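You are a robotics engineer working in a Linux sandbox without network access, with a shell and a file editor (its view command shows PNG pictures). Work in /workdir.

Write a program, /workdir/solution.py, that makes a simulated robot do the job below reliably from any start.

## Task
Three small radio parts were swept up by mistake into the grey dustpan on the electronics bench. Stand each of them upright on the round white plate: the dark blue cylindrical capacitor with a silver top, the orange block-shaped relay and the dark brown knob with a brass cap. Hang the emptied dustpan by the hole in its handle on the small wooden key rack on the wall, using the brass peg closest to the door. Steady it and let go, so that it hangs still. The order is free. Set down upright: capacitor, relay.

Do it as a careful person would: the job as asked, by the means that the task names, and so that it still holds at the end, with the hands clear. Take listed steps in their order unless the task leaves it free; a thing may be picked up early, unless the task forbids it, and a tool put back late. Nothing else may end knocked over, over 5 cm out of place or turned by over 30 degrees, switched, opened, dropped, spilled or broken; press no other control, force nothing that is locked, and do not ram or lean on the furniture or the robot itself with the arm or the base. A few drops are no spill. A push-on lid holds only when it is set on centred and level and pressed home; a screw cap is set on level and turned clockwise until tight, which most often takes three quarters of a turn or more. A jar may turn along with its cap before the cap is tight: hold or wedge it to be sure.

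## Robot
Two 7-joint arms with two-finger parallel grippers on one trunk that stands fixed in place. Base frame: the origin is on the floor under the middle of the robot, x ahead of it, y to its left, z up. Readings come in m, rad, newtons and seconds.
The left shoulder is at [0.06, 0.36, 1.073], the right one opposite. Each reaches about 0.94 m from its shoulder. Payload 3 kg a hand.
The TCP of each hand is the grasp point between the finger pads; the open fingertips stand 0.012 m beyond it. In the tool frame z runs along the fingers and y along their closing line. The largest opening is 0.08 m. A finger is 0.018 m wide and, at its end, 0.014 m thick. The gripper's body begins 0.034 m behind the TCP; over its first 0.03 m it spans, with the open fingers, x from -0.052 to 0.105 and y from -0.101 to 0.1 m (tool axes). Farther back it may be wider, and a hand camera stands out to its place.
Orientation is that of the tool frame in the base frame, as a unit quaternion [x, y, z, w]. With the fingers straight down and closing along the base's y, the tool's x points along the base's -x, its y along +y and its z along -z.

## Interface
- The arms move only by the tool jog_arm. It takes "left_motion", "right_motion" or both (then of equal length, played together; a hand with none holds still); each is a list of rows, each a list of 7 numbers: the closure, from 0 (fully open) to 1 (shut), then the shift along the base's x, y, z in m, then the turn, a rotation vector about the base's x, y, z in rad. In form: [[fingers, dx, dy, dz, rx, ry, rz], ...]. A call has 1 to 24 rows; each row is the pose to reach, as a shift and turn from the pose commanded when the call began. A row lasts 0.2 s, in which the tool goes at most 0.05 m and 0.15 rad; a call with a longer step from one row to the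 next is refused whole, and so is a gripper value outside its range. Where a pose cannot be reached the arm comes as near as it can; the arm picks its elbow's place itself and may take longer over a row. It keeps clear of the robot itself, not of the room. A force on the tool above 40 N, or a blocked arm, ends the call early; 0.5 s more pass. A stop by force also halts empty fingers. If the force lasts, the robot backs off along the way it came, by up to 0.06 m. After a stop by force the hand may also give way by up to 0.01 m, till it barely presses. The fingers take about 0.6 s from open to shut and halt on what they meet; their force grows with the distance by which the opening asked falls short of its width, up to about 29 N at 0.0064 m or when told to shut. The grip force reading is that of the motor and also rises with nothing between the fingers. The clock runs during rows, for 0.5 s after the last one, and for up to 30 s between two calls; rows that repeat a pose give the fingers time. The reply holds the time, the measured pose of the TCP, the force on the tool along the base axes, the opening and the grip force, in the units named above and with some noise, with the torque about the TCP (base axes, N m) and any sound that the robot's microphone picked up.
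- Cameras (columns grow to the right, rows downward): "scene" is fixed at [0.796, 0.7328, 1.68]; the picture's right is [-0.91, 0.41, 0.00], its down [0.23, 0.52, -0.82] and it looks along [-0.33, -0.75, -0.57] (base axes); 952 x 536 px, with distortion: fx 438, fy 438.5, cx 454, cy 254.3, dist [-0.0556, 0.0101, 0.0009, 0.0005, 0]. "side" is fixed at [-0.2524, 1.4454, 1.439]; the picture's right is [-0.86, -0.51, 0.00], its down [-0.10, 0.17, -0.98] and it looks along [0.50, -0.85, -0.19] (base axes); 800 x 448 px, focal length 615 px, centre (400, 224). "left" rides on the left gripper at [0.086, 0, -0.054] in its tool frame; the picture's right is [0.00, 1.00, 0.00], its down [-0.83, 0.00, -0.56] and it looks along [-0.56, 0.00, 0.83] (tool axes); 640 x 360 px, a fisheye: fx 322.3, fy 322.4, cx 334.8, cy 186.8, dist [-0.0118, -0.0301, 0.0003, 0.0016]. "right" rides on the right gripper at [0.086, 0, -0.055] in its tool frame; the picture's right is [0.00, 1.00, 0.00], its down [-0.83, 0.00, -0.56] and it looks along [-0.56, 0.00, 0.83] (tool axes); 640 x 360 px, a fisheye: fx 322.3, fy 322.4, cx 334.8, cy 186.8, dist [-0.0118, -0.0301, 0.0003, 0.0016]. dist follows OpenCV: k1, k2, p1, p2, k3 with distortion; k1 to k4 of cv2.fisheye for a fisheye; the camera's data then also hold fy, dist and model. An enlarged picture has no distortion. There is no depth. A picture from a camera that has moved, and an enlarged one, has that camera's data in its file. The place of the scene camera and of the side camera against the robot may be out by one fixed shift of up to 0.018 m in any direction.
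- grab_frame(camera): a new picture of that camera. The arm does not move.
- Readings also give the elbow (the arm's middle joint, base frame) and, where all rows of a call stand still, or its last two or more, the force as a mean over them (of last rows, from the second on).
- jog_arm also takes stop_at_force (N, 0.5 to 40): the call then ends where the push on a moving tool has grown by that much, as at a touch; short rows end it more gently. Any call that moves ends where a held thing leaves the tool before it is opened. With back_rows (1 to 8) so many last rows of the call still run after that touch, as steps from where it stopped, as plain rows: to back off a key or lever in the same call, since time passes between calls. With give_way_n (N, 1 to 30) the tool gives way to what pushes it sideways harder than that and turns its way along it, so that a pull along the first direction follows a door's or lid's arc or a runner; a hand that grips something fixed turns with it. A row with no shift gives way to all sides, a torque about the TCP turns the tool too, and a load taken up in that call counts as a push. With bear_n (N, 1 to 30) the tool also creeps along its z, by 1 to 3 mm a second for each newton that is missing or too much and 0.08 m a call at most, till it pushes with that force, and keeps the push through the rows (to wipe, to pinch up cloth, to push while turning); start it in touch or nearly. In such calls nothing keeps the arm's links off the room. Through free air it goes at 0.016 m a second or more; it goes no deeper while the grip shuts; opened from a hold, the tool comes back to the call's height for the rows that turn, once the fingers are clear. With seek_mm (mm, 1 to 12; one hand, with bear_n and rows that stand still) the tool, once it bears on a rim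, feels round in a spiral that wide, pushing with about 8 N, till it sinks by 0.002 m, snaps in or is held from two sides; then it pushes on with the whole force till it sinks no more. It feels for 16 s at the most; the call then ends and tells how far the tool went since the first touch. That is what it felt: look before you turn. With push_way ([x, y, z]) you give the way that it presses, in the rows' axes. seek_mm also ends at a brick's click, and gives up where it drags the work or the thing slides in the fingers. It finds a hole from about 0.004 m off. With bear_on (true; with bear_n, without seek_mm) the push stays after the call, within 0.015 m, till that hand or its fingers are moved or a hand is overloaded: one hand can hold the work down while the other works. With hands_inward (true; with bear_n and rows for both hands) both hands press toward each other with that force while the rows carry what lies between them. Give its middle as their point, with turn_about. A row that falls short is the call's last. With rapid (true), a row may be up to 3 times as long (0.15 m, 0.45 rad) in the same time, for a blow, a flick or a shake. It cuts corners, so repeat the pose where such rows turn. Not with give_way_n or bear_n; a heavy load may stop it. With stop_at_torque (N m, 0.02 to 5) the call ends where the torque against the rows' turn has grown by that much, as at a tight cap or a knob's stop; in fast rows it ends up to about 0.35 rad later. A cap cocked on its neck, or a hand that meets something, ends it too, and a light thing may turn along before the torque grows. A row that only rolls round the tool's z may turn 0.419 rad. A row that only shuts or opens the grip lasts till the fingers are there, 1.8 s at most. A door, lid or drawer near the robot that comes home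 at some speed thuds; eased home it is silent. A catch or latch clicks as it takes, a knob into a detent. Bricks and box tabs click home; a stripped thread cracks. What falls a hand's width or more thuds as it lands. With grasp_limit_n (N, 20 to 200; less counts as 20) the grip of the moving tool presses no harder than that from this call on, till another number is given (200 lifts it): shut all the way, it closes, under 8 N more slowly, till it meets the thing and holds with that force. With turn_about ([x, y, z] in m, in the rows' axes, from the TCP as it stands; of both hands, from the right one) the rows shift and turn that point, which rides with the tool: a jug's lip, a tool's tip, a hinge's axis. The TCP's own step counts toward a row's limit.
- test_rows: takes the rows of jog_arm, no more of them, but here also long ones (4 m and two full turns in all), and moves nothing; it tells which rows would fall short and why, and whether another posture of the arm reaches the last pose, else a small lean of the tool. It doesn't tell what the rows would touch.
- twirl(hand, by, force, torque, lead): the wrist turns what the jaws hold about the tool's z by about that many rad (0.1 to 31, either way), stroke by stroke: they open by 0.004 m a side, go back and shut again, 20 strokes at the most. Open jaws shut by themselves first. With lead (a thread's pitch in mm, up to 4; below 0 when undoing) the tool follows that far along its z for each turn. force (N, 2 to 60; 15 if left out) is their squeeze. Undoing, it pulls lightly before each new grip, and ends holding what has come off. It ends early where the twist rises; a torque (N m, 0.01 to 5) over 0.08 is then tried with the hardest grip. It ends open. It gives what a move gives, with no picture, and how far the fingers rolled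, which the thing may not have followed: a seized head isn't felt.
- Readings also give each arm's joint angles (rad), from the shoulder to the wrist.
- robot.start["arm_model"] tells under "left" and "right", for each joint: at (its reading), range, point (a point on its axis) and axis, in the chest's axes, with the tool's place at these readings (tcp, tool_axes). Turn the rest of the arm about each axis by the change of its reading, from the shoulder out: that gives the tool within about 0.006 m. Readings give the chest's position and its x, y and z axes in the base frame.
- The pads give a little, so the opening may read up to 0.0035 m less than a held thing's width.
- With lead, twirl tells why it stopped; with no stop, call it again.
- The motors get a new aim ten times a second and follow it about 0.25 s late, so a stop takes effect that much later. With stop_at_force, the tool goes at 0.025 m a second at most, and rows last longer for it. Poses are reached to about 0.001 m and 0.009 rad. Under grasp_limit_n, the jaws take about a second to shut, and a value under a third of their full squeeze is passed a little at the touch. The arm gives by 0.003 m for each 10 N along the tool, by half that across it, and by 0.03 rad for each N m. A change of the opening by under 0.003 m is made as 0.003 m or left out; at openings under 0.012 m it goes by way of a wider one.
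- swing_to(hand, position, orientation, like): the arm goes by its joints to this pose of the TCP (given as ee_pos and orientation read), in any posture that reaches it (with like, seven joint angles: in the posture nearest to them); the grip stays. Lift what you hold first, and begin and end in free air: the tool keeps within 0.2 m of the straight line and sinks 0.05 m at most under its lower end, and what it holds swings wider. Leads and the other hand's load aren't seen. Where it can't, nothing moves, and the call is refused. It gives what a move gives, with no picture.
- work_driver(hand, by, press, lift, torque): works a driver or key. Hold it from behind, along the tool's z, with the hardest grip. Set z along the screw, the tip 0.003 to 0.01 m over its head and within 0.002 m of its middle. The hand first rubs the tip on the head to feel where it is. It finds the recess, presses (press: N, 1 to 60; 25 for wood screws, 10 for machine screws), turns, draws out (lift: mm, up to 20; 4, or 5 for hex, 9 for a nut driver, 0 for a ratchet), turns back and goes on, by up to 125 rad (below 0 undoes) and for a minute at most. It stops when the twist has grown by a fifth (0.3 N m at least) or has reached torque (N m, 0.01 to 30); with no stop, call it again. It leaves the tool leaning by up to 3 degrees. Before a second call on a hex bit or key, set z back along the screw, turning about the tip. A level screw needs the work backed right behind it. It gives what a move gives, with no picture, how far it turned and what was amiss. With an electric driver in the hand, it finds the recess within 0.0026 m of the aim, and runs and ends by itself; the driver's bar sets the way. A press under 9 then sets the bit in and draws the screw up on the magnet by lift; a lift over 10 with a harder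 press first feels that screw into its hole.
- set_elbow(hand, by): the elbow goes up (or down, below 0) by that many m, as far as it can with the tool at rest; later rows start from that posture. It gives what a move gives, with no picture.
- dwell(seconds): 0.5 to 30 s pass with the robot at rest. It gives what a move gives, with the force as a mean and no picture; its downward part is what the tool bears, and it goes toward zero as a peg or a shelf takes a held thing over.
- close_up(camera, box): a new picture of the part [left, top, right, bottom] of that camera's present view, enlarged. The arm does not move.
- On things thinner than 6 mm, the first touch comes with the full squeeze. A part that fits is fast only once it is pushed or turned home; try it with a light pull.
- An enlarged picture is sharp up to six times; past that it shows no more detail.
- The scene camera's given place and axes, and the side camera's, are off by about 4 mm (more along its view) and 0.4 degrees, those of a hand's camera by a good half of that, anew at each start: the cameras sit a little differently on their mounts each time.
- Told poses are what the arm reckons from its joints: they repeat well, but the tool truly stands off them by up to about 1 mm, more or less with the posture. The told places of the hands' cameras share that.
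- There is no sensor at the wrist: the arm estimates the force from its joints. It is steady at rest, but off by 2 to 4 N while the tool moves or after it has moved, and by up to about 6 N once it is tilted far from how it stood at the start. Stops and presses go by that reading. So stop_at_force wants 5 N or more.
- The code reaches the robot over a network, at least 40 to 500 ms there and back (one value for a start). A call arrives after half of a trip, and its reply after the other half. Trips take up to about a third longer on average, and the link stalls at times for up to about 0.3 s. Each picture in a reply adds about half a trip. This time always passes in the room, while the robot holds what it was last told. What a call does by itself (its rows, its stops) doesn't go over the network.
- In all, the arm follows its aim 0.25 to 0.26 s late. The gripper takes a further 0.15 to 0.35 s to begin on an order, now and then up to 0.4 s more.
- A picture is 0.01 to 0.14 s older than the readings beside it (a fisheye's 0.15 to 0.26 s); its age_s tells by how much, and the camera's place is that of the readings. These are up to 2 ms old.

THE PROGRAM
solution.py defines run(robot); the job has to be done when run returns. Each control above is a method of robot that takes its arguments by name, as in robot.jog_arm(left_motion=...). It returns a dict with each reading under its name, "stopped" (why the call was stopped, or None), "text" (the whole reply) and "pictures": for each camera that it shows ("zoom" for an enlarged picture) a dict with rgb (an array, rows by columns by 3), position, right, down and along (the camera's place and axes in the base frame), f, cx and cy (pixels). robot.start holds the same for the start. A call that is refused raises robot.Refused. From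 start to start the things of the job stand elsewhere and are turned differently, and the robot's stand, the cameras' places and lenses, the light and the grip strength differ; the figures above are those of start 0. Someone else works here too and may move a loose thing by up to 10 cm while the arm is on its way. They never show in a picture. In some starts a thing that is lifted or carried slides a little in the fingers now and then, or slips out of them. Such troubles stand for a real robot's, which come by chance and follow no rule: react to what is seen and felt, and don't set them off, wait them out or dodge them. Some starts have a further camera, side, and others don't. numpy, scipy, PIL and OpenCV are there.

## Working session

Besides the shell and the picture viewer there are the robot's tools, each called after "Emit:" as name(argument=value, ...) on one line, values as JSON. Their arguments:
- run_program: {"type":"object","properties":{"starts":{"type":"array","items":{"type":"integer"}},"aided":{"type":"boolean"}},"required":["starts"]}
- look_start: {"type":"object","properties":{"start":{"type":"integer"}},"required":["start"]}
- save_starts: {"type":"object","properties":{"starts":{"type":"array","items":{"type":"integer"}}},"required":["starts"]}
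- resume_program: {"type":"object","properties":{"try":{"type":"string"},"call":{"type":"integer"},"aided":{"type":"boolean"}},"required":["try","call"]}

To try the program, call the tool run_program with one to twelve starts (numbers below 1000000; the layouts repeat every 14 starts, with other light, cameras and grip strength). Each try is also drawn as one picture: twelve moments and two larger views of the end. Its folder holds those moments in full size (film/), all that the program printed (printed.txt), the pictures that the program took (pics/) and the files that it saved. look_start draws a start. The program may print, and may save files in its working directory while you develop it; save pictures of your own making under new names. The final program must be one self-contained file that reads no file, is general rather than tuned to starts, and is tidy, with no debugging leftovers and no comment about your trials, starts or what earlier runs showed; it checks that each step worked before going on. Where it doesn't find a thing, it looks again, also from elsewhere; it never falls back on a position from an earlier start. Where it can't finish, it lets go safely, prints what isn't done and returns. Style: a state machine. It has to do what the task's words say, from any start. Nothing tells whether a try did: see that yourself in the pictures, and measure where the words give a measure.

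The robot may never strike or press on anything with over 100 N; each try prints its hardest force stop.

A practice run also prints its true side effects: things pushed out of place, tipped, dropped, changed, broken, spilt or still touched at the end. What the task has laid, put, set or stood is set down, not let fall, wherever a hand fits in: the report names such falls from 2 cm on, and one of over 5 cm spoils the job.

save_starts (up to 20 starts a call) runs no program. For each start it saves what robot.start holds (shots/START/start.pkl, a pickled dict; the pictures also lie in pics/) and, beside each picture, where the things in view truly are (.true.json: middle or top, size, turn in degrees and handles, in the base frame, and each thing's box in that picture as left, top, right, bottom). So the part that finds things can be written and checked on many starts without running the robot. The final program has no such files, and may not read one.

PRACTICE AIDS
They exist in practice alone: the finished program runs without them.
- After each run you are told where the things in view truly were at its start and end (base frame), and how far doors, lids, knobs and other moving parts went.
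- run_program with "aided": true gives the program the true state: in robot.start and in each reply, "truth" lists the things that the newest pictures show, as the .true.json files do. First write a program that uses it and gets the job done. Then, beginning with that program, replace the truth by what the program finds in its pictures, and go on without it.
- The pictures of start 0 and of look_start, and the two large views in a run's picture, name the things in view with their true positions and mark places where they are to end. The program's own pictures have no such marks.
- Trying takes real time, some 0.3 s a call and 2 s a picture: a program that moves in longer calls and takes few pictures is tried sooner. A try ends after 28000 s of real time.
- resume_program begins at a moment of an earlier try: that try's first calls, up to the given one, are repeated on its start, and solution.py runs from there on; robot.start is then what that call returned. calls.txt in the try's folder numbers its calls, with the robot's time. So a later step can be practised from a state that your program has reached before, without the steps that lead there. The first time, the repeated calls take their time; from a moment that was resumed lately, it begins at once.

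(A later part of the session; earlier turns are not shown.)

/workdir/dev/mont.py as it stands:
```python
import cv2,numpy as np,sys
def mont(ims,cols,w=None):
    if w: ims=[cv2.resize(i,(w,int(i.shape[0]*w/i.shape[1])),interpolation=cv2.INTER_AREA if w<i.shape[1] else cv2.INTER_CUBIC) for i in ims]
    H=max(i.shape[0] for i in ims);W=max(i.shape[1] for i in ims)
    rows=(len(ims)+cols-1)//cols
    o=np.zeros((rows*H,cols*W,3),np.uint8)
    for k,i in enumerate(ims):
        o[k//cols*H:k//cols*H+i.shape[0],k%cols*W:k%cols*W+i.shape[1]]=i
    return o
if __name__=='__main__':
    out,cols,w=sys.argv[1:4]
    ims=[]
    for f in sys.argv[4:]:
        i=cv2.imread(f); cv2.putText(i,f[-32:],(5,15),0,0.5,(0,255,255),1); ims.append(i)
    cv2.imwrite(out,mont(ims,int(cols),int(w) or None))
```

```bash
cd /workdir && cat src/10_geom.py src/20_shapes.py src/30_arm.py src/70_rig.py
```

```text
"""Stand three radio parts from the dustpan on the plate, then hang the dustpan on the key rack.

The job is a state machine (class Job). Every place comes from the hand cameras; the constants
below are only the shapes of the things and of the furniture.
"""
from collections import Counter, namedtuple
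from functools import partial
from itertools import combinations, islice, product, takewhile

import cv2
import numpy as np
from scipy.spatial import ConvexHull
from scipy.spatial.distance import pdist
from scipy.spatial.transform import Rotation

HANDS = ("left", "right")
X, Y, Z = np.eye(3)


# ---------------------------------------------------------------- geometry

def unit(v):
    return v / np.linalg.norm(v, axis=-1, keepdims=True)


def turn(axis, degrees):
    return cv2.Rodrigues(unit(np.asarray(axis, float)) * np.radians(degrees))[0]


def rotvec(matrix):
    return Rotation.from_matrix(matrix).as_rotvec()


def heading(v):
    return np.degrees(np.arctan2(v[1], v[0]))


class Pose:
    """A place p and an orientation R. Calling it carries local points into the outer frame."""

    def __init__(self, p=(0, 0, 0), R=np.eye(3)):
        self.p, self.R = np.array(p, float), np.array(R, float)

    def __call__(self, points):
        return np.asarray(points, float) @ self.R.T + self.p

    def __mul__(self, other):
        return Pose(self(other.p), self.R @ other.R)

    def inverse(self):
        return Pose(-self.p @ self.R, self.R.T)

    def local(self, points):
        return (np.asarray(points, float) - self.p) @ self.R

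    def shifted(self, shift):
        return Pose(self.p + shift, self.R)

    def at_height(self, z):
        return Pose((self.p[0], self.p[1], z), self.R)

    def step_to(self, other):
        """The shift and the rotation vector that lead to the other pose."""
        return np.r_[other.p - self.p, rotvec(other.R @ self.R.T)]

    def stepped(self, step):
        return Pose(self.p + step[:3], cv2.Rodrigues(np.array(step[3:], float))[0] @ self.R)


def line(start, goal, shift, angle):
    """Poses from just after start up to goal, at most shift (m) and angle (rad) apart."""
    step = start.step_to(goal)
    count = int(max(np.linalg.norm(step[:3]) / shift, np.linalg.norm(step[3:]) / angle)) + 1
    return [start.stepped(step * i / count) for i in range(1, count + 1)]


def circle(radius, z=0.0, count=24):
    angles = np.arange(count) * 2 * np.pi / count
    return np.c_[radius * np.cos(angles), radius * np.sin(angles), np.full(count, z)]


def lattice(*axes):
    return np.stack(np.meshgrid(*axes, indexing="ij"), -1).reshape(-1, len(axes))


def fingers_down(yaw, lean=0.0):
    """Tool orientation with the camera looking toward yaw; a lean makes it look more steeply."""
    return turn(Z, yaw) @ turn(Y, 180 + lean)




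def block(x, y, z):
    """A box from its ranges: its centre, then its three half edges."""
    low, high = np.sort([x, y, z]).T
    return np.vstack([(low + high) / 2, np.diag(high - low) / 2])


def placed(pose, boxes):
    boxes = np.reshape(boxes, (-1, 4, 3)) @ pose.R.T
    boxes[:, 0] += pose.p
    return boxes


def corners(box):
    return box[0] + lattice((-1, 1), (-1, 1), (-1, 1)) @ box[1:]


def box_gap(these, those):
    """The least distance between two sets of boxes, by their separating axes."""
    a, b = np.broadcast_arrays(these[:, None], those[None])
    crossed = np.cross(unit(a[:, :, 1:, None]), unit(b[:, :, None, 1:])).reshape(*a.shape[:2], 9, 3)
    axes = unit(np.concatenate([a[:, :, 1:], b[:, :, 1:], crossed + 1e-9], axis=2))
    spans = np.concatenate([a[:, :, :1] - b[:, :, :1], a[:, :, 1:], b[:, :, 1:]], axis=2)
    lengths = np.abs(axes @ spans.swapaxes(2, 3))
    return (2 * lengths[..., 0] - lengths.sum(axis=3)).max(axis=2).min()


def ball_gap(balls, boxes):
    """The least distance between balls (x, y, z, radius) and boxes."""
    local = np.einsum("nmk,mik->nmi", balls[:, None, :3] - boxes[:, 0], unit(boxes[:, 1:]))
    outside = np.maximum(np.abs(local) - np.linalg.norm(boxes[:, 1:], axis=2), 0)
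    return (np.linalg.norm(outside, axis=2) - balls[:, 3:]).min()


def mirrored(points):
    return np.vstack([points, np.multiply(points, (1, -1, 1))])


def tilt(axis):
    """The angle (degrees) between a unit vector and straight up."""
    return np.degrees(np.arccos(np.clip(axis[2], -1, 1)))


# ---------------------------------------------------------------- shapes (m)

# The bench frame has its origin on the floor under the free corner of the bench top;
# x runs along the front edge and y points away from the wall.
BENCH_Z, BENCH_THICKNESS, WALL_Y = 0.86, 0.03, -0.71
FURNITURE = np.array([
    block((0, 2), (WALL_Y, 0), (0, BENCH_Z)),                   # bench
    block((-3, 3), (-2, WALL_Y), (0, 3)),                       # wall
    block((-1.1, -0.15), (-2, WALL_Y + 0.022), (0, 2.1)),       # door and frame
    block((-0.35, -0.29), (-2, WALL_Y + 0.08), (0.92, 0.98)),   # door knob
    block((0.02, 2), (-2, WALL_Y + 0.28), (1.255, 1.29)),       # shelf
    block((0.02, 0.045), (-2, WALL_Y + 0.115), (0, 1.29)),      # shelf's leg
    block((0.56, 2), (-2, WALL_Y + 0.26), (1.29, 1.6)),         # books
    block((0.25, 1), (-2, WALL_Y + 0.365), (0, 1.01)),          # instruments with their controls
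    block((0.29, 1), (-2, WALL_Y + 0.33), (0, 1.1)),            # fan and oscilloscope top
])

# The plate's frame lies in the middle of its rim.
PLATE_RADIUS, WELL_RADIUS, PLATE_RIM_Z, PLATE_WELL_Z = 0.1, 0.068, 0.88, 0.866
PLATE_SECTOR = np.vstack([
    placed(Pose((0, 0, PLATE_WELL_Z - PLATE_RIM_Z)), block((0, WELL_RADIUS), (-0.02, 0.02), (-0.006, 0))),
    placed(Pose(PLATE_RADIUS * X, turn(Y, -23)), block((-0.035, 0), (-0.027, 0.027), (-0.005, 0)))])
PLATE_BOXES = np.vstack([placed(Pose(R=turn(Z, yaw)), PLATE_SECTOR) for yaw in range(0, 360, 30)])

# The pan's frame lies under the middle of its back wall, with x toward the lip.
PAN_LENGTH, PAN_HALF, PAN_HEIGHT, PAN_FLOOR = 0.214, 0.1215, 0.0485, 0.0035
LIP_X, HANDLE_TIP_X = 0.171, -0.127
HOLE, HOLE_RADIUS = np.array([-0.1135, 0, 0.052]), 0.0045
PAN_SOLIDS = [
    mirrored([(-0.002, 0.1205, 0), (0, PAN_HALF, PAN_HEIGHT), (0.05, PAN_HALF, PAN_HEIGHT), (PAN_LENGTH, PAN_HALF, 0)]),
    np.vstack([circle(radius, x, 16)[:, ::-1] + (0.042 - 0.089 * x) * Z for x, radius in (
        (0.009, 0.0118), (-0.06, 0.0117), (-0.118, 0.0101), (-0.122, 0.0086), (HANDLE_TIP_X, 0.002))])]
PAN_BOXES = np.vstack([
    [block((0, PAN_LENGTH), (-PAN_HALF, PAN_HALF), (0, PAN_FLOOR)),
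     block((-0.002, 0.003), (-PAN_HALF, PAN_HALF), (0, PAN_HEIGHT)),        # back wall
     block((0, 0.015), (-PAN_HALF, PAN_HALF), (0.04, PAN_HEIGHT)),          # comb
     block((-0.03, 0.01), (-0.012, 0.012), (0.03, 0.056)),                  # handle
     block((HANDLE_TIP_X, -0.03), (-0.012, 0.012), (0.033, 0.063))],
    *(placed(Pose((0, y, 0)), block((0, length), (-0.002, 0.002), (0, height)))
      for y in (-0.12, 0.12) for length, height in ((0.05, PAN_HEIGHT), (0.1, 0.033), (0.15, 0.018))),
    *(placed(Pose((0.05, y, PAN_HEIGHT), turn(Y, 16)), block((0, 0.16), (-0.002, 0.002), (-0.006, 0)))
      for y in (-0.12, 0.12))])


def handle_grip(lean):
    """The tool's pose on the handle, in the pan's frame. The camera then sees the hole."""
    return Pose((-0.046, 0, 0.046), fingers_down(0, lean))


# The rack's frame lies in the middle of its board's face, with y up and z out of the wall.
# A peg's frame lies in its tip, with z along it.
ON_WALL = np.c_[-X, Z, Y]
RACK_HALF, RACK_HALF_HEIGHT, RACK_THICKNESS = 0.068, 0.027, 0.012
PEG_RADIUS, PEG_LENGTH = 0.0025, 0.05
PEGS = [Pose((x, 0.004, 0.048), turn(X, -12)) for x in (-0.04, 0.04)]
RACK_BOX, RACK_WITH_PEGS = (
    block((-RACK_HALF, RACK_HALF), (-RACK_HALF_HEIGHT, RACK_HALF_HEIGHT), (-RACK_THICKNESS, z)) for z in (0, PEG_LENGTH))

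# Edges on the side of an open finger that faces the camera, in the tool frame.
FINGER_EDGES = [[(0.011, 0.0474, 0.0085), (0.011, 0.0474, -0.006), (0.011, 0.0378, -0.0152)],
                [(0.011, 0.04, 0.0085), (0.011, 0.0524, 0.0085), (0.011, 0.0524, -0.0058), (0.011, 0.0645, -0.0215)]]
# ---------------------------------------------------------------- arm model

HAND_BOXES = np.array([
    block((-0.021, 0.021), (-0.101, 0.101), (-0.05, -0.034)),    # body
    block((-0.032, 0.032), (-0.104, 0.104), (-0.105, -0.05)),
    block((-0.053, -0.03), (-0.045, 0.045), (-0.085, -0.048)),   # box on its back
    block((0.075, 0.107), (-0.016, 0.016), (-0.085, -0.052)),    # camera
    block((0.03, 0.1), (-0.025, 0.025), (-0.125, -0.075)),       # camera's bracket
])
FINGER_TIP = 0.012
# A finger from its tip up: half its width, its thickness, and the range along the tool.
FINGER_STEPS = [(0.009, 0.014, (-0.006, FINGER_TIP)), (0.011, 0.02, (-0.016, -0.006)), (0.011, 0.027, (-0.034, -0.016))]


def finger_boxes(opening):
    inner = opening / 2
    return np.array([block((-half, half), (side * inner, side * (inner + thickness)), heights)
                     for half, thickness, heights in FINGER_STEPS for side in (1, -1)])


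class Arm:
    """Kinematics of one arm in the base frame."""

    def __init__(self, model, chest):
        self.home = np.array(model["at"])
        self.low, self.high = np.array(model["range"]).T
        self.points = chest(model["point"])
        self.axes = unit(np.array(model["axis"]) @ chest.R.T)
        self.cross = np.array([np.cross(np.eye(3), axis) for axis in self.axes])
        axes = Rotation.from_matrix(np.array(model["tool_axes"]).T).as_matrix()
        self.tool = chest * Pose(model["tcp"], axes)

    def forward(self, q):
        """The tool's pose, and a point on each joint's axis with that axis."""
        by = (q - self.home)[:, None, None]
        turns = np.eye(3) + np.sin(by) * self.cross + (1 - np.cos(by)) * self.cross @ self.cross
        R, shift = np.eye(3), np.zeros(3)
        points, axes = np.empty((7, 3)), np.empty((7, 3))
        for i in range(7):
            points[i], axes[i] = R @ self.points[i] + shift, R @ self.axes[i]
            R = R @ turns[i]
            shift = points[i] - R @ self.points[i]
        return Pose(shift, R) * self.tool, points, axes

    def jacobian(self, q):
        tool, points, axes = self.forward(q)
        return tool, np.vstack([np.cross(axes, tool.p - points).T, axes.T])

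    def solve(self, goal, q, rounds=12):
        """The joint angles near q that reach the goal, or None."""
        for _ in range(rounds):
            tool, jacobian = self.jacobian(q)
            error = tool.step_to(goal)
            if np.abs(error).max() < 5e-4:
                return q
            step = jacobian.T @ np.linalg.solve(jacobian @ jacobian.T + 1e-4 * np.eye(6), error)
            q = np.clip(q + step / max(1, np.abs(step).max() / 0.4), self.low + 0.03, self.high - 0.03)
        return None

    def swivels(self, q, side):
        """Postures, step by step, as the elbow swings to one side with the tool at rest."""
        tool, way = self.forward(q)[0], side * np.eye(7)[2]
        for _ in range(16):
            idle = np.linalg.svd(self.jacobian(q)[1])[2][-1]
            way = idle * np.sign(idle @ way)
            q = self.solve(tool, q + 0.2 * way)
            if q is None:
                return
            yield q

    def slack(self, q):
        """How far (rad) the posture is from a joint's end or from a stretched elbow."""
        return min((q - self.low).min(), (self.high - q).min(), q[3] - 0.55)

    def balls(self, q):
        """Balls (x, y, z, radius) that cover the arm as far as the hand."""
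        tool, points, axes = self.forward(q)
        shoulder, upper, elbow, wrist = points[[1, 2, 3, 5]]
        forearm = wrist + axes[4] * ((elbow - wrist) @ axes[4])
        centres = np.vstack([shoulder - np.outer((0.2, 0.1), Z),
                             np.linspace(shoulder, upper, 4), np.linspace(forearm, wrist, 6),
                             elbow + np.outer((-0.045, 0.045), axes[3]),
                             wrist + np.outer((-0.05, 0.05), axes[5]),
                             tool([(0, 0, -0.125), (0, 0, -0.18), (0, 0, -0.235), (0.045, 0, -0.125)])])
        return np.c_[centres, [0.075] * 6 + [0.065] * 8 + [0.06] * 2 + [0.052] * 3 + [0.04]]


# ---------------------------------------------------------------- the robot

class Trouble(Exception):
    """A step didn't work; the state machine decides what follows."""


Way = namedtuple("Way", "option path posture")
Grip = namedtuple("Grip", "pose path opening lean cost")
NO_BOXES = np.zeros((0, 4, 3))


class Hand:
    """One arm with its gripper and camera. Its ways are checked against the rig's obstacles."""

    OPENING = 0.08

    def __init__(self, rig, name):
        self.rig, self.name = rig, name
        start = rig.robot.start
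        self.arm = Arm(start["arm_model"][name], Pose(start["chest position"], np.array(start["chest axes"]).T))
        self.closure = 0.0
        self.load = NO_BOXES
        self.cast, self.offset, self.offset_support = colour_cast(start["pictures"][name]), np.zeros(3), 0.6
        self.calibrate(start["pictures"][name])
        self.finder = self.view(start["pictures"][name])
        self.finder.eye = self.pose.inverse() * self.finder.eye

    def reading(self, what):
        return np.array(self.rig.reading[f"{self.name}_{what}"])

    @property
    def pose(self):
        return Pose(self.reading("ee_pos"), Rotation.from_quat(self.reading("orientation")).as_matrix())

    @property
    def joints(self):
        return self.reading("joint angles")

    @property
    def width(self):
        return float(self.reading("gripper_width"))

    @property
    def holding(self):
        return self.closure == 1 and self.width > 0.008

    @property
    def other(self):
        return self.rig.left if self is self.rig.right else self.rig.right

    def calibrate(self, picture):
        offset, support = mount_offset(View(picture), self.pose)
        log('calibrate', self.name, offset * 1e3, round(support, 2))  #DBG
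        if support > self.offset_support:
            self.offset, self.offset_support = offset, support

    def view(self, picture):
        view = View(picture, self.cast)
        view.eye = view.eye.shifted(self.pose.R @ self.offset)
        view.hide(placed(self.pose, finger_boxes(self.width)))
        keep(self, picture)  #DBG
        return view

    def look(self):
        picture = self.rig.robot.grab_frame(camera=self.name)["pictures"][self.name]
        if self.offset_support < 0.75 and self.closure == 0:
            self.calibrate(picture)
        return self.view(picture)

    def zoom(self, point, radius):
        """An enlarged view of what lies within the radius (m) of the point."""
        point, size = self.pose.local(point), np.array(self.finder.light.shape[::-1])
        half = np.clip(self.finder.focal[0] * radius / np.linalg.norm(point - self.finder.eye.p), 40, size[1] / 2 - 1)
        middle = np.clip(self.finder.pixels(point), half, size - half)
        box = [int(edge) for edge in (*(middle - half), *(middle + half))]
        return self.view(self.rig.robot.close_up(camera=self.name, box=box)["pictures"]["zoom"])

    def aimed(self, point, distance, orientation):
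        """The tool's pose from which the camera looks straight at the point."""
        return Pose(point - orientation @ self.finder.eye(distance * Z), orientation)

    def sees(self, point, pose, ignore):
        """Whether, with the tool at that pose, no obstacle stands between the camera and the point."""
        sight = np.linspace(point, pose(self.finder.eye.p), 50)[2:]
        return ball_gap(np.c_[sight, np.full(len(sight), 0.004)], self.rig.boxes(ignore)) > 0

    def jog(self, steps, **options):
        rows = [[self.closure, *map(float, step)] for step in steps]
        self.rig.reading = self.rig.robot.jog_arm(**{self.name + "_motion": rows}, **options)
        return self.rig.reading["stopped"]

    def fingers(self, opening):
        closure = float(np.clip(1 - opening / self.OPENING, 0, 1))
        if closure != self.closure:
            self.closure = closure
            self.jog(np.zeros((5, 6)))

    def move(self, *goals, pace=1.0):
        """Go through the poses on straight lines, easing in and out."""
        path = [self.pose]
        for goal in goals:
            path += line(path[-1], goal, 0.0044 * pace, 0.013 * pace)
        for piece in np.array_split(np.arange(1, len(path)), (len(path) - 2) // 140 + 1):
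            rows = int(np.ceil(len(piece) * np.pi / 20))
            eased = (1 - np.cos(np.arange(1, rows + 1) * np.pi / rows)) / 2
            start = piece[0] - 1
            steps = [path[start].step_to(path[start + round(part * len(piece))]) for part in eased]
            stopped = self.jog(steps + steps[-1:])
            if stopped:
                raise Trouble(f"the {self.name} hand was stopped: {stopped}")
        miss = self.pose.step_to(goals[-1])
        if np.linalg.norm(miss[:3]) > 0.008 or np.linalg.norm(miss[3:]) > 0.08:
            raise Trouble(f"the {self.name} hand fell short of its goal")

    def creep(self, shift, row, force):
        """Go slowly along the shift until something pushes back. Returns why it stopped, or None."""
        rows = int(np.ceil(np.linalg.norm(shift) / row))
        for piece in np.array_split(np.arange(rows), (rows - 1) // 24 + 1):
            steps = np.outer(np.arange(1, len(piece) + 1) / rows, np.r_[shift, 0, 0, 0])
            stopped = self.jog(steps, stop_at_force=force)
            if stopped:
                return stopped
        return None

    def gap(self, pose, opening, ignore=None, load=NO_BOXES):
        """How far the hand at that pose stays from all obstacles but the one to ignore."""
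        return box_gap(placed(pose, np.vstack([HAND_BOXES, finger_boxes(opening), load])), self.rig.boxes(ignore))

    def clearance(self, q, links_only=False):
        """How far the arm, with its hand and load, stays from the obstacles and the other arm."""
        other = self.other
        boxes = np.vstack([self.rig.boxes(), placed(other.pose, HAND_BOXES)])
        mine, theirs = self.arm.balls(q), other.arm.balls(other.joints)
        apart = np.linalg.norm(mine[:, None, :3] - theirs[:, :3], axis=2) - mine[:, 3:] - theirs[:, 3]
        links = min(ball_gap(mine, boxes), apart.min() - 0.02)
        if links_only:
            return links
        hand = placed(self.arm.forward(q)[0], np.vstack([HAND_BOXES, finger_boxes(self.width), self.load]))
        return min(links, box_gap(hand, boxes), ball_gap(np.vstack([theirs, mine[:7]]), hand))

    def fits(self, pose, room=0.012):
        """Whether the arm has room at that pose, whatever the way there."""
        q = self.arm.solve(pose, self.joints, rounds=40)
        return q is not None and self.clearance(q) >= room

    def trace(self, q, poses, room, links_only=False):
        """The posture after straight lines through the poses; None if they leave less room than that."""
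        postures, here = [], self.arm.forward(q)[0]
        for goal in poses:
            for pose in line(here, goal, 0.025, 0.12):
                q = self.arm.solve(pose, q)
                if q is None:
                    return None
                postures.append(q)
            here = goal
        free = all(self.clearance(posture, links_only) >= room for posture in postures[::-1])
        return q if free and self.arm.slack(q) > 0.05 else None

    def detours(self, goal, count):
        """Poses that a way to the goal may go by: halfway but nearer the shoulder, then ever wilder ones."""
        start, random = self.pose, self.rig.random
        middle = start.stepped(start.step_to(goal) / 2)
        for pull in (0.07, 0.14):
            yield middle.shifted(pull * unit((self.arm.points[1] - middle.p) * (1, 1, 0)))
        for attempt in range(count):
            shift, turning = np.split(start.step_to(goal), 2)
            if attempt % 2 and abs(turning[2]) > max(1.6, 0.9 * np.linalg.norm(turning)):
                turning = (turning - 2 * np.pi * unit(turning)) / 2
            else:
                turning = turning * random.uniform(0, 1)
            shift = shift * random.uniform(0.2, 0.9) + random.normal(0, 0.04 + 0.1 * attempt / count, 3)
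            yield start.stepped(np.r_[shift, turning])

    def ways(self, goal, room, detours):
        """Paths to the goal that leave that much room, each with the posture at its end."""
        start = self.pose
        top, most = max(start.p[2], goal.p[2]), start.stepped(0.7 * start.step_to(goal))
        arches = [[start.at_height(top + rise), end.at_height(top + rise)]
                  for end, rise in ((most, 0), (goal, 0), (goal, 0.06))]
        for path in [[]] + arches:
            yield path + [goal], self.trace(self.joints, path + [goal], room)
        tree = [([start], self.joints)]
        for via in self.detours(goal, detours):
            nearest = sorted(tree[1:], key=lambda branch: np.linalg.norm(branch[0][-1].p - via.p))[:1]
            for path, q in tree[:1] + nearest:
                q = self.trace(q, [via], room)
                if q is not None:
                    tree.append((path + [via], q))
                    yield path[1:] + [via, goal], self.trace(q, [goal], room)
                    break

    def way_to(self, options, room=0.012, detours=4):
        """Each option is a list of poses. Returns a way to the first pose of the first option that
        can be reached and followed to its end, or None."""
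        room = min(room, self.clearance(self.joints) - 0.002)
        for index, (goal, *further) in enumerate(options):
            if self.gap(goal, self.width, load=self.load) < room:
                continue
            for path, q in self.ways(goal, room, detours):
                if q is not None and self.trace(q, further, 0.008, links_only=True) is not None:
                    log('   way', self.name, index, len(options), detours, len(path), round(room, 3), q)  #DBG
                    return Way(index, path, q)
        return None

    def travel(self, options, room=0.012, pace=1.0):
        """Take the way to one of the options and return that option's index."""
        way = self.way_to(options, room) or self.way_to(options, room * 0.6, 400 // max(len(options), 2))
        if not way:
            raise Trouble(f"the {self.name} hand has no free way")
        self.move(*way.path, pace=pace)
        return way.option

    def untwist(self):
        """Swing the elbow back if the upper arm has crept round in the course of many moves."""
        tool, twist, room = self.pose, self.joints[2], min(0.02, self.clearance(self.joints) - 0.002)
        if abs(twist) > 0.55:
            postures = takewhile(lambda q: abs(q[2]) > 0.15 and self.clearance(q) > room,
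                                 self.arm.swivels(self.joints, -np.sign(twist)))
            for q in reversed(list(postures)[::-3]):
                self.rig.reading = self.rig.robot.swing_to(
                    hand=self.name, position=tool.p.tolist(), like=q.tolist(),
                    orientation=Rotation.from_matrix(tool.R).as_quat().tolist())
                log('   untwist', q, self.joints)  #DBG


class Rig:
    """The robot with its newest reading, and the boxes that its arms keep clear of."""

    def __init__(self, robot):
        self.robot, self.reading = robot, robot.start
        self.random = np.random.default_rng(0)
        self.obstacles = {}
        self.left, self.right = Hand(self, "left"), Hand(self, "right")

    def boxes(self, ignore=None):
        return np.vstack([boxes for name, boxes in self.obstacles.items() if name != ignore])

    def wait(self, seconds):
        self.reading = self.robot.dwell(seconds=seconds)
```

```bash
cd /workdir && cat src/50_vision.py src/60_find.py src/62_rack.py; cat dev/wrap.py dev/build.sh dev/drops.py
```

```text
# ---------------------------------------------------------------- pictures

class View:
    """One picture of a hand camera, with its colours as logarithms."""

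    def __init__(self, picture, cast=0):
        axes = np.array([picture["right"], picture["down"], picture["along"]]).T
        self.eye = Pose(picture["position"], Rotation.from_matrix(axes).as_matrix())
        self.focal = np.array([picture["f"], picture.get("fy", picture["f"])])
        self.centre = np.array([picture["cx"], picture["cy"]])
        self.lens = picture["dist"] if picture.get("model") == "fisheye" else None
        rgb = np.asarray(picture["rgb"], np.float32)
        rgb = cv2.GaussianBlur(rgb, None, 1.3 if self.lens is None else 0.7)
        self.tone = (np.log(rgb + 4) - cast).astype(np.float32)
        self.light = self.tone.mean(axis=2)
        self.red, self.yellow = (self.tone[..., i] - self.tone[..., i + 1] for i in (0, 1))
        self.hidden = np.zeros(self.light.shape, np.uint8)
        self.images = {}

    def hide(self, boxes):
        """Leave out what the boxes cover."""
        for box in boxes:
            hull = cv2.convexHull(np.int32(self.pixels(corners(box))))
            cv2.fillConvexPoly(self.hidden, hull, 1)
            cv2.polylines(self.hidden, [hull], True, 1, int(self.focal[0] / 25))

    def image(self, cue):
        """The image that a cue, a function of the view, makes of this view."""
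        if cue not in self.images:
            self.images[cue] = cue(self).astype(np.float32)
            self.images[cue][self.hidden > 0] = np.nan
        return self.images[cue]

    def pixels(self, points):
        local = self.eye.local(points)
        off_axis = np.linalg.norm(local[..., :2], axis=-1, keepdims=True) + 1e-9
        angle = np.minimum(np.arctan2(off_axis, local[..., 2:]), 1.4)
        if self.lens is None:
            radius = np.tan(angle)
        else:
            radius = np.where(angle < 1.1, angle * np.polyval([*self.lens[::-1], 1], angle ** 2), 5)
        return local[..., :2] * radius / off_axis * self.focal + self.centre

    def read(self, cue, points):
        """A cue's values at a grid of points in the room; NaN where they aren't in view."""
        where = self.pixels(points).astype(np.float32)
        return cv2.remap(self.image(cue), where, None, cv2.INTER_LINEAR, borderValue=[np.nan] * 4)


def ramp(values, zero, one):
    return np.clip((values - zero) / (one - zero), 0, 1)


def share(mask):
    return mask / mask.sum()


def within(x, y, x0, x1, y0, y1, grow=0.0):
    return (x > x0 - grow) & (x < x1 + grow) & (y > y0 - grow) & (y < y1 + grow)


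def plane_grid(half, cell):
    ticks = np.arange(-round(half / cell), round(half / cell) + 1) * cell
    return lattice(ticks, ticks, [0.0]).reshape(len(ticks), len(ticks), 3)


def search(views, frame, half, cell, stencil, radius, yaws=(0,)):
    """Slide a stencil of weights for some cues over a square in the frame's xy plane.

    Returns the best pose for each yaw, the best of them first."""
    grid, seen, found = plane_grid(half, cell), {}, []
    for yaw in yaws:
        x, y, _ = np.moveaxis(plane_grid(radius, cell) @ turn(Z, yaw), 2, 0)
        scores = 0
        for cue, weights in stencil(x, y).items():
            if cue not in seen:
                seen[cue] = np.nan_to_num(np.fmin.reduce([view.read(cue, frame(grid)) for view in views]))
            scores += cv2.filter2D(seen[cue], -1, weights, borderType=cv2.BORDER_CONSTANT)
        found.append((scores.max(), frame * Pose(grid.reshape(-1, 3)[scores.argmax()], turn(Z, yaw))))
    return [pose for _, pose in sorted(found, key=lambda entry: -entry[0])]


def along(corners, spacing):
    """Evenly spaced points on a polyline, and its direction at each."""
    sides = np.diff(corners, axis=0)
    ends = np.r_[0, np.cumsum(np.linalg.norm(sides, axis=1))]
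    at = np.arange(spacing / 2, ends[-1], spacing)
    side = np.searchsorted(ends, at) - 1
    ways = unit(sides[side])
    return np.asarray(corners)[side] + ways * (at - ends[side])[:, None], ways


def silhouette(solids, spacing):
    """The outline of some convex solids, as a function of the eye's place in their frame."""
    middle = np.vstack(solids).mean(axis=0)

    def outline(eye):
        ahead = unit(middle - eye)
        right = unit(np.cross(ahead, np.eye(3)[np.abs(ahead).argmin()]))
        screen = np.c_[right, np.cross(right, ahead)]

        def flat(points):
            return (points - eye) @ screen / ((points - eye) @ ahead)[:, None]

        hulls, pieces = [ConvexHull(flat(solid)) for solid in solids], []
        for solid, hull in zip(solids, hulls):
            points, ways = along(solid[np.r_[hull.vertices, hull.vertices[0]]], spacing)
            free = np.ones(len(points), bool)
            for other in hulls:
                if other is not hull:
                    free &= (flat(points) @ other.equations[:, :2].T + other.equations[:, 2]).max(axis=1) > 0
            pieces.append(np.c_[points, ways][free])
        return np.hsplit(np.vstack(pieces), 2)

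    return outline


def nearest_edges(view, cue, outline, pose, reach):
    """For points on an outline: their normals, and the distance and contrast of an edge within reach.

    A cue with one channel has to fall from the inside outward; in colour any change counts."""
    points, ways = outline(pose.local(view.eye.p))
    points = pose(points)
    normals = unit(np.cross(ways @ pose.R.T, view.eye.p - points))
    offsets = np.linspace(-reach, reach, 25)
    pixel = np.linalg.norm(view.eye.p - points, axis=1, keepdims=True) / view.focal[0]
    span = np.maximum(reach / 8, (2.5 if view.lens is None else 1.3) * pixel)
    inner, outer = (view.read(cue, points[:, None] + normals[:, None] * (offsets + side)[..., None])
                    for side in (-span, span))
    fall = np.nan_to_num(inner - outer)
    if fall.ndim == 3:
        fall = np.linalg.norm(fall, axis=2)
    peak = (fall * (1 - 0.5 * (offsets / reach) ** 2)).argmax(axis=1)
    return points, normals, offsets[peak], fall[np.arange(len(peak)), peak]


def fit(views, cue, outline, pose, moves, reaches, contrast):
    """Draw an outline onto the edges that the views show.

    moves holds the steps (shift, rotation vector) by which the pose may change. Returns the
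    pose and its support: the share of the outline that lies on an edge of that contrast."""
    for reach in reaches:
        edges = [nearest_edges(view, cue, outline, pose, reach) for view in views]
        points, normals, offsets, fall = map(np.concatenate, zip(*edges))
        strength = ramp(fall, contrast / 3, contrast)
        slopes = np.c_[normals, np.cross(points - pose.p, normals)] @ moves.T
        damping = 0.002 * slopes.T @ slopes + 1e-9 * np.eye(len(moves))
        misses = offsets
        for scale in (1, 0.5, 0.3, 0.2, 0.2):
            weighted = slopes.T * strength / (1 + (misses / (scale * reach)) ** 2) ** 2
            amounts = np.linalg.solve(weighted @ slopes + damping, weighted @ offsets)
            misses = offsets - slopes @ amounts
        pose = pose.stepped(amounts @ moves)
    return pose, np.mean(strength * ramp(np.abs(misses), 0.6 * reach, 0.15 * reach))


def best_fit(views, cue, outline, guesses, moves, reaches, contrast):
    return max((fit(views, cue, outline, guess, moves, reaches, contrast) for guess in guesses),
               key=lambda found: found[1])


SLIDE, SLIDE_AND_TURN = np.eye(6)[:2], np.eye(6)[[0, 1, 5]]


def tone(view):
    return view.tone


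def light(view):
    return view.light - np.percentile(view.light, 70)


def own_moves(pose, which):
    """Some of the six steps along and about a pose's own axes."""
    return np.kron(np.eye(2), pose.R.T)[which]


def wood(view):
    return ramp(view.red + view.yellow, 0.08, 0.36) * ramp(view.yellow, 0.05, 0.14)


def pale_wood(view):
    return view.image(wood) * ramp(view.yellow - view.red, -0.08, 0)


def grey(view):
    return 0.5 - view.image(wood)


def white(view):
    return view.image(light) + view.image(grey)


def grey_shade(view):
    return (1 - view.image(wood)) * np.clip(view.light - np.median(view.light), -0.4, 0.4)


# ---------------------------------------------------------------- finding things

def colour_cast(picture):
    """The tint of the picture's bright grey things."""
    view = View(picture)
    bright = view.tone[view.light > np.percentile(view.light, 65)]
    warmth = bright[:, 0] - bright[:, 2]
    neutral = bright[warmth <= np.percentile(warmth, 40)]
    return np.median(neutral - neutral.mean(axis=1, keepdims=True), axis=0)


def mount_offset(view, tool):
    """How far the camera sits off its given place (tool axes), told by the open fingers."""
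    edges = np.concatenate([along(np.multiply(edge, (1, side, 1)), 0.001)
                            for edge in FINGER_EDGES for side in (1, -1)], axis=1)
    across = np.arange(-3, 4) * 0.002
    guesses = [tool.shifted(view.eye.R @ shift) for shift in lattice(across, across, (-0.005, 0, 0.005))]
    pose, support = best_fit([view], tone, lambda eye: edges, guesses, np.eye(6)[:3], (0.002, 0.0015, 0.001), 0.25)
    return (tool.p - pose.p) @ tool.R, support


def find_bench(views):
    """The bench frame, from the two edges of the wooden top that meet at its free corner."""
    def stencil(x, y):
        top = within(x, y, 0, 0.8, -0.5, 0)
        rim = top & ((x < 0.04) | (y > -0.04))
        beside = within(x, y, -0.05, 0.8, -0.5, 0.05) & ~top
        return {pale_wood: share(rim) - share(beside) - share(within(x, y, -0.3, 0, -0.4, 0))}

    def outline(eye):
        heights = BENCH_Z - BENCH_THICKNESS * np.array([eye[1] > 0, eye[0] < 0])
        front = along(np.array([(0.7, 0, 0), (0, 0, 0)]) + heights[0] * Z, 0.01)
        end = along(np.array([(0, 0, 0), (0, -0.5, 0)]) + heights[1] * Z, 0.01)
        return np.concatenate([front, end], axis=1)

    guesses = search(views, Pose((0.4, 0, BENCH_Z)), 1.1, 0.0125, stencil, 0.82, range(0, 360, 4))
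    guesses = [pose.at_height(0) for pose in guesses[:12]]
    return max((best_fit([view], pale_wood, outline, guesses, SLIDE_AND_TURN, (0.04, 0.03, 0.02, 0.01), 0.3)
                for view in views), key=lambda found: found[1])


def find_plate(view, bench):
    def stencil(x, y):
        radius = np.hypot(x, y)
        return {white: share(radius < PLATE_RADIUS - 0.005) - share(abs(radius - PLATE_RADIUS - 0.012) < 0.008)}

    guesses = search([view], bench * Pose((0.15, -0.35, PLATE_RIM_Z)), 0.4, 0.005, stencil, 0.125)
    outline = silhouette([circle(PLATE_RADIUS, count=72)], 0.008)
    return best_fit([view], white, outline, guesses, SLIDE, (0.015, 0.008, 0.006), 0.4)


def plate_tint(view, plate):
    """What is left of the colour cast, told by the white plate."""
    seen = np.nanmedian(view.read(tone, plate(plane_grid(0.05, 0.005))).reshape(-1, 3), axis=0)
    return np.nan_to_num(seen - seen.mean())


def find_pan(view, bench):
    def stencil(x, y):
        tray, lip = (within(x, y, x0, x1, -PAN_HALF, PAN_HALF) for x0, x1 in ((0, LIP_X), (LIP_X, PAN_LENGTH)))
        whole = tray | lip | within(x, y, HANDLE_TIP_X, 0, -0.02, 0.02)
        around = within(x, y, 0, PAN_LENGTH, -PAN_HALF, PAN_HALF, 0.035) & ~whole
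        return {grey: share(whole) - share(around), grey_shade: share(tray & (x > 0.1)) - share(lip)}

    frame = bench * Pose((0.15, -0.25, BENCH_Z + 0.01))
    guesses = search([view], frame, 0.45, 0.0075, stencil, 0.3, range(0, 360, 5))
    guesses = [pose.at_height(BENCH_Z) for pose in guesses[:4]]
    outline = silhouette(PAN_SOLIDS, 0.006)
    return best_fit([view], grey, outline, guesses, SLIDE_AND_TURN, (0.03, 0.02, 0.012, 0.008, 0.006), 0.4)


def dark_wood(view):
    return ramp(view.red, 0.12, 0.3)


def gleam(view):
    return ramp(view.yellow - view.red, 0, 0.7)


def find_rack(view, bench):
    def stencil(x, y):
        board, wider = (within(x, y, -RACK_HALF, RACK_HALF, -RACK_HALF_HEIGHT, RACK_HALF_HEIGHT, grow)
                        for grow in (0, 0.012))
        return {dark_wood: share(board) - share(wider & ~board)}

    wall = bench * Pose((0, WALL_Y + RACK_THICKNESS, 1.35), ON_WALL)
    guesses = search([view], wall, 0.4, 0.004, stencil, 0.09)
    outline = silhouette([corners(RACK_BOX)], 0.004)
    return best_fit([view], dark_wood, outline, guesses, own_moves(wall, [0, 1]), (0.012, 0.008, 0.006), 0.5)


def peg_by_door(view, rack):
    """Of the rack's pegs, the one on the side where the wall gives way to the wooden door."""
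    def door_share(peg):
        beside = plane_grid(0.03, 0.005) + (np.sign(peg.p[0]) * (RACK_HALF + 0.07), 0.04, 0)
        return np.nan_to_num(view.read(dark_wood, rack(beside))).mean()

    return rack * max(PEGS, key=door_share)


def refit_peg(views, peg, spread):
    """The peg's pose near the given one. Only two views or more can tell its distance."""
    outline = silhouette([circle(PEG_RADIUS)], 0.0005)
    moves = own_moves(peg, [0, 1, 2] if len(views) > 1 else [0, 1])
    ticks = np.arange(-spread, spread + 1e-4, 0.003)
    guesses = [peg.stepped(amounts @ moves) for amounts in lattice(*[ticks] * len(moves))]
    return best_fit(views, gleam, outline, guesses, moves, (0.0025, 0.0015, 0.0012), 0.3)


def pan_from_behind(eye):
    """The outline of the pan's handle and back wall, all that the hand which holds it sees."""
    pieces = [np.hstack(silhouette([solid], spacing)(eye)) for solid, spacing in zip(PAN_SOLIDS, (0.004, 0.0012))]
    return np.hsplit(np.vstack([piece[piece[:, 0] < end] for piece, end in zip(pieces, (0, -0.065))]), 2)


def refit_held_pan(view, tool, pan):
    """The pose of the pan in the fingers, where it may have swung or slid."""
    guesses = [tool * Pose(R=turn(Y, swing)) * tool.inverse() * pan * Pose(slide * X)
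               for swing, slide in product(range(-16, 33, 8), (-0.008, 0, 0.008, 0.016))]
    moves = own_moves(tool, [0, 1, 2, 4])
    guesses += [fit([view], tone, pan_from_behind, guess, moves, (0.008, 0.005), 0.25)[0] for guess in guesses]
    pan = best_fit([view], tone, pan_from_behind, guesses, moves, (0.003, 0.002, 0.0015), 0.25)[0]
    return fit([view], tone, pan_from_behind, pan, np.eye(6), (0.003, 0.002, 0.0015), 0.25)

import time, pickle, traceback
np.set_printoptions(precision=3,suppress=True,linewidth=200)
_log=open('log.txt','w',buffering=1); _T={}; _out=[]; _state=['',0]
def log(*a):
    if a[0]=='STATE': _state[0]=' '.join(map(str,a[1:3])); a+=('call',_state[1])
    print(*a,file=_log)
_N={'capacitor':'capacitor','relay':'relay','knob':'spare knob'}
def keep(hand,p):
    p=dict(p); p.update(truth=dict(_T),tool=(hand.pose.p,hand.pose.R),hand=hand.name,cast=hand.cast,offset=hand.offset,width=hand.width,state=_state[0],joints=hand.joints); _out.append(p); log('   pic',len(_out)-1)
def check(job):
    o=[]
    for part,pose in job.poses.items():
        t=_T.get(_N[part.name])
        if t: o+=[part.name,np.round((pose.p-t['centre'])*1e3),t['tilt']]
    if o: log('   check',*o)
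def peg_error(peg):
    t=_T.get('right key peg')
    if not t: return peg.p
    B=turn(Z,round((t['yaw']+180)/45)*45); return np.round(B.T@(peg.p-t['top']-B@[0,0.0245,0.001])*1e3,1)
class _Spy:
    def __init__(s,r): s.r=r; s.start=r.start; s.Refused=r.Refused; s.see(r.start); s.n=0
    def see(s,r):
        for t in r.get('truth',[]):
            if t['name'] not in ('capacitor','relay','spare knob','side plate','dustpan','right key peg'): continue
            o=_T.get(t['name'])
            if o and 'centre' in t and (np.linalg.norm(np.subtract(o['centre'],t['centre']))>0.0025): log('      moved',t['name'],t['centre'],t['yaw'],t['tilt'])
            _T[t['name']]=t
    def __getattr__(s,n):
        def f(**k):
            r=getattr(s.r,n)(**k); s.n+=1; _state[1]=s.n; s.see(r)
            if r.get('stopped'): log('   STOP call',s.n,r['stopped'][:70])
            for l in r['text'].split('\n'):
                if 'sound' in l or 'thud' in l: log('   SOUND',l)
            return r
        return f
_run=run
def run(robot):
    try: _run(_Spy(robot))
    except Exception: log(traceback.format_exc()); print(traceback.format_exc()[-600:])
    finally: pickle.dump(_out,open('out.pkl','wb'))
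#!/bin/bash
cd /workdir
if [ "$1" = final ]; then cat src/*.py | grep -v '#DBG' > solution.py; else cat src/*.py dev/wrap.py $1 > solution.py; fi
python -m py_compile solution.py; python -m pyflakes solution.py 2>/dev/null; wc -l solution.py

_carry=Job.carry
def _drop(job):
    if not hasattr(job,'todo'):
        rg=np.random.default_rng(int(abs(job.rig.robot.start['left_ee_pos'][0])*1e4)+_SEED)
        def pt():
            u=rg.uniform(); e=job.pan.local(job.plate.p); return (np.interp(u,(0,.3,1),(.08,.095,e[0])),np.interp(u,(0,.3,1),(0,-.075,e[1])),0.083,rg.uniform(-40,10),rg.choice([0,50]))
        job.todo={p:list(_FIXED.get(p.name,[]))+[pt() for _ in range(_COUNT)] for p in job.PARTS}
    h=job.hand
    if job.from_plate(job.set_downs[0].p)<PLATE_RADIUS and job.todo[job.part]:
        x,y,z,yaw,lean=job.todo[job.part].pop(0); log('DROP',job.part.name,np.round([x,y,z,yaw,lean],3))
        job.tries.clear()
        w=h.way_to([[Pose(job.pan((x,y,max(z,0.08))),job.pan.R@fingers_down(yaw+d,l))] for l in (lean,0) for d in (0,30,-30,60,-60,90)],room=0.004)
        if w:
            h.move(*w.path,pace=0.6)
            if z<0.07: h.creep((z-0.08)*Z,0.004,6)
            h.fingers(0.04); h.load=NO_BOXES; return job.back_off
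    return _carry(job)
_drop.__name__='carry'; Job.carry=_drop
_fp=Job.find_peg
def find_peg(job): return None if len(job.stood)==3 else _fp(job)
Job.find_peg=find_peg
```

```bash
cd /workdir && ls runs | tail -30 && ls runs/016_start4 && grep -n -A60 "STATE pick_pan" runs/016_start4/log.txt | head -90
```

```text
010_start0
010_start4
011_start4
011_start7
011_start8
011_start9
012_start0
012_start3
012_start4
013_start20
013_start21
013_start22
013_start23
013_start24
013_start25
013_start26
013_start27
013_start28
013_start29
013_start30
013_start31
014_start0
014_start26
014_start27
014_start3
015_start0
016_start0
016_start21
016_start24
016_start4
calls.txt
film
film.png
log.txt
out.pkl
pics
printed.txt
solution.py
874:STATE pick_pan None 1088.6 180 call 440
875-   way left 0 2 4 1 0.025 [ 0.677 -0.821 -0.463  1.674 -0.414  2.191  0.099]
876-   way right 0 2 4 3 0.02 [-0.127 -0.116  0.763  2.435  0.113  0.794  0.588]
877-   way right 0 27 4 1 0.012 [-0.112 -0.004  0.708  2.305  0.148  1.014  0.542]
878-   pic 96
879-   lift 0 pan again [0.055 0.254 0.    0.    0.    6.364] 0.92
880-   width 0.022 30.5
881-      moved dustpan [0.53, -0.081, 1.017] -2.0 30
882-STATE carry_pan None 1116.6 180 call 450
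883-   pic 97
884-   held [-0.09   0.029 -0.103] [-45.712  -0.793  45.342] 0.7
885-   way right 0 2 4 1 0.015 [ 0.178 -0.474  0.868  2.267 -0.82   2.35  -1.068]
886-      moved dustpan [0.401, -0.126, 1.096] 30.0 55
887-      moved dustpan [0.264, -0.205, 1.185] 89.0 78
888-   way right 0 1 200 3 0.007 [ 0.339 -1.153  0.126  2.892 -1.389  1.931 -1.39 ]
889-      moved dustpan [0.267, -0.452, 1.192] 87.0 55
890-STATE aim None 1131.1 181 call 454
891-   pic 98
892-   held [  0.773 -20.438  -0.554] [-47.985  -0.119  46.331] 0.68
893-      moved dustpan [0.264, -0.465, 1.192] 89.0 58
894-TROUBLE the right hand fell short of its goal
895-STATE back_off None 1134.5 182 call 456
896-      moved dustpan [0.264, -0.418, 1.2] 89.0 71
897-STATE aim None 1140.4 182 call 458
898-   pic 99
899-   held [-1.17   1.091 -0.159] [-49.356  -0.36   46.678] 0.68
900-      moved dustpan [0.263, -0.456, 1.194] 88.0 61
901-TROUBLE the right hand fell short of its goal
902-STATE back_off None 1143.6 182 call 460
903-      moved dustpan [0.262, -0.406, 1.203] 89.0 73
904-STATE aim None 1149.4 182 call 462
905-   pic 100
906-   held [ 0.023 -2.175 -0.115] [-49.995   0.013  48.284] 0.67
907-      moved dustpan [0.263, -0.443, 1.196] 88.0 60
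908-TROUBLE the right hand fell short of its goal
909-STATE back_off None 1152.3 183 call 464
910-      moved dustpan [0.261, -0.392, 1.205] 91.0 71
911-STATE aim None 1158.2 183 call 466
912-   pic 101
913-   held [ 0.222 -3.411  0.165] [-51.375  -0.352  49.313] 0.65
914-      moved dustpan [0.261, -0.43, 1.199] 89.0 59
915-TROUBLE the right hand fell short of its goal
916-STATE back_off None 1160.9 183 call 468
917-      moved dustpan [0.259, -0.364, 1.212] 92.0 61
918-STATE aim None 1166.8 183 call 470
919-   pic 102
920-   held [  0.078 -10.696   0.63 ] [-52.603  -0.637  50.224] 0.52
921-      moved dustpan [0.26, -0.409, 1.204] 91.0 63
922-TROUBLE the right hand fell short of its goal
923-STATE back_off None 1169.6 184 call 472
924-STATE carry_pan None 1171.2 184 call 473
925-   pic 103
926-   held [-0.985 -4.329  0.213] [-53.153  -0.491  49.163] 0.53
927-TROUBLE the right hand has no free way
928-STATE back_off None 1171.2 194 call 474
929-STATE carry_pan None 1183.2 194 call 475
930-   pic 104
931-   held [-0.826 -0.796  0.068] [-53.018  -0.596  48.712] 0.53
932-TROUBLE the right hand has no free way
933-STATE back_off None 1183.2 205 call 476
934-STATE carry_pan None 1196.6 205 call 477
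```

```bash
cd /workdir && cat dev/pics.py dev/t21.py dev/t10.py dev/ed.py; ls dev
```

```text
import pickle,sys,cv2,numpy as np
sys.path.insert(0,'/workdir/dev')
from mont import mont
cols,w=int(sys.argv[1]),int(sys.argv[2])
ims=[]
for a in sys.argv[3:]:
    r,ns=a.split(':'); d=pickle.load(open('/workdir/runs/'+r.replace('_','_start')+'/out.pkl','rb'))
    for n in ns.split(','):
        p=d[int(n)]; i=np.ascontiguousarray(p['rgb'][...,::-1]); cv2.putText(i,f"{r}:{n} {p['state']}",(5,20),0,0.7,(0,255,255),2); ims.append(i)
if any(i.shape[0]==360 for i in ims): ims=[i if i.shape[0]==360 else cv2.copyMakeBorder(cv2.resize(i,(360,360),interpolation=cv2.INTER_AREA),0,0,140,140,0) for i in ims]
cv2.imwrite('/workdir/view/a.png',mont(ims,cols,w))
from data import *
from multiprocessing import Pool
N={'relay':(RELAY,'relay'),'knob':(KNOB,'spare knob'),'capacitor':(CAPACITOR,'capacitor')}
def groups(r):
    G=[];cur=None
    for l in open('/workdir/runs/'+r.replace('_','_start')+'/log.txt'):
        if l.startswith('STATE'): cur=[] if 'inspect' in l else None; G.append((l.split()[2],cur))
        elif l.startswith('   pic') and cur is not None: cur.append(int(l.split()[1]))
    return [g for g in G if g[1]]
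def case(r):
    P=pics(r); out=[]; seen=set()
    for name,ns in groups(r):
        k,tn=N[name]; T=P[ns[-1]]['truth']; t=T[tn]; c=np.array(t['centre']); key=(name,tuple((c*100).round()),len(ns))
        if key in seen or c[2]<0.8: continue
        seen.add(key); j=Job.__new__(Job); j.pan=true_pan(T); j.plate=Pose(T['side plate']['centre']); j.hung=False
        if T['dustpan']['centre'][2]>1: continue
        vs=[]; o=[]; place=c+[0.004,-0.003,0]; bad=False
        for n in ns:
            v=pview(P[n])
            if np.abs(v.pixels(c)/v.light.shape[0]-0.5).max()>0.4: continue
            s=np.linspace(c,v.eye.p,50)[2:]
            if ball_gap(np.c_[s,np.full(48,0.004)],placed(j.pan,PAN_BOXES))<0: o.append('hid'); continue
            vs.append(v); spot=spot_part(k,vs,Pose(place),0.06)
            if spot is None: o.append('nospot'); bad=True; break
            pose,s,lead=read_part(k,vs,spot,j.floor(spot)); place=pose.p; e=np.linalg.norm(pose.p-c)*1e3; tl=tilt(pose.R[:,2])
            o.append(f'#{n} e{e:.0f} t{tl:.0f}@{heading(pose.R[:,2]):.0f} {s:.2f}/{lead:.2f}'); bad=e>3 or abs(tl-t['tilt'])>14 or s<0.55 or lead<0.2
            if s>0.55 and lead>0.2: break
        if bad: out.append(f"{r} {name} t{t['tilt']} y{t['yaw']:.0f} {np.round(j.pan.local(c)*1e3)}: "+' | '.join(o))
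    return '\n'.join(out+[f'{r} {len(seen)} cases'])
if __name__=='__main__':
    for o in Pool(2).imap(case,sys.argv[1:]): print(o)
from data import *
for s in (0,3,4,5,7,12,13):
  for dx in (0,0.07):
    j,T=mock_job(s); B=j.bench; t0=time.time(); o=[]
    j.pan=j.pan*Pose((dx,0.3*dx,0),turn(Z,100*dx)); j.rig.obstacles['pan']=placed(j.pan,PAN_BOXES)
    for k,sp in zip(j.PARTS,j.plate_spots()): j.note(k,Pose(sp))
    try:
        j.use(j.wall_hand); h=j.hand; facing=j.down(90,90)
        w=h.way_to([[h.aimed(B((-0.12,WALL_Y,1.3)),0.3,facing@turn(Y,n))] for n in (0,-20)],0.025,40); o+=[w.option,len(w.path)]; h.move(*w.path)
        rack=B*Pose((-0.07,WALL_Y+0.012,1.33),ON_WALL); j.rig.obstacles['rack']=placed(rack,RACK_WITH_PEGS); peg=j.peg=rack*PEGS[1]
        for offset in ((0, 0.06, 0.12), (0, 0, 0.105)): h.travel([[Pose(peg(offset) - facing @ h.finder.eye.p, facing)]])
        
        h.travel([[j.pan.shifted(0.07 * Z) * handle_grip(lean)] for lean in (0, -12)], room=0.02)
        lift=h.travel([p for _,p in j.pan_lifts()]); j.pan_grip,j.pan_lift=list(j.pan_lifts())[lift]; o+=['lift',divmod(lift,3)]
        h.move(*j.pan_lift[1:]); del j.rig.obstacles['pan']; h.load=placed(j.pan_grip.inverse(),PAN_BOXES)
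        beside=j.at_peg((0.025,0,0.045))
        w=h.way_to([[beside.shifted(out * B.R[:, 1]), beside] for out in (0.28, 0.2)],0.015,100); o+=[w.option,*[B.local(p.p) for p in w.path[:-1]]]; h.move(*w.path)
        w=h.way_to([[beside]]); o+=[len(w.path)]; h.move(*w.path)
        h.move(j.at_peg((0,0,-0.025))); o+=[np.round(h.joints,1),round(h.clearance(h.joints,True),3)]
    except Exception as e: o+=[repr(e)]
    print(s,dx,*o,round(time.time()-t0,1))
def sub(f,a,b):
    f='/workdir/src/'+f; s=open(f).read(); assert s.count(a)==1,(f,s.count(a),a); open(f,'w').write(s.replace(a,b))
def span(f,a,z,b):
    f='/workdir/src/'+f; s=open(f).read(); assert s.count(a)==1,(f,s.count(a),a); i=s.index(a); k=s.index(z,i); open(f,'w').write(s[:i]+b+s[k:])
build.sh
col.py
data.py
drops.py
ed.py
exp1.py
exp2.py
exp3.py
head.py
lib0.py
mont.py
multi.py
pics.py
proto.py
reach.py
room.py
show.py
story.py
t1.py
t10.py
t11.py
t12.py
t13.py
t14.py
t15.py
t16.py
t17.py
t18.py
t19.py
t2.py
t20.py
t21.py
t22.py
t3.py
t4.py
t5.py
t6.py
t7.py
t8.py
t9.py
tri.py
wrap.py
```

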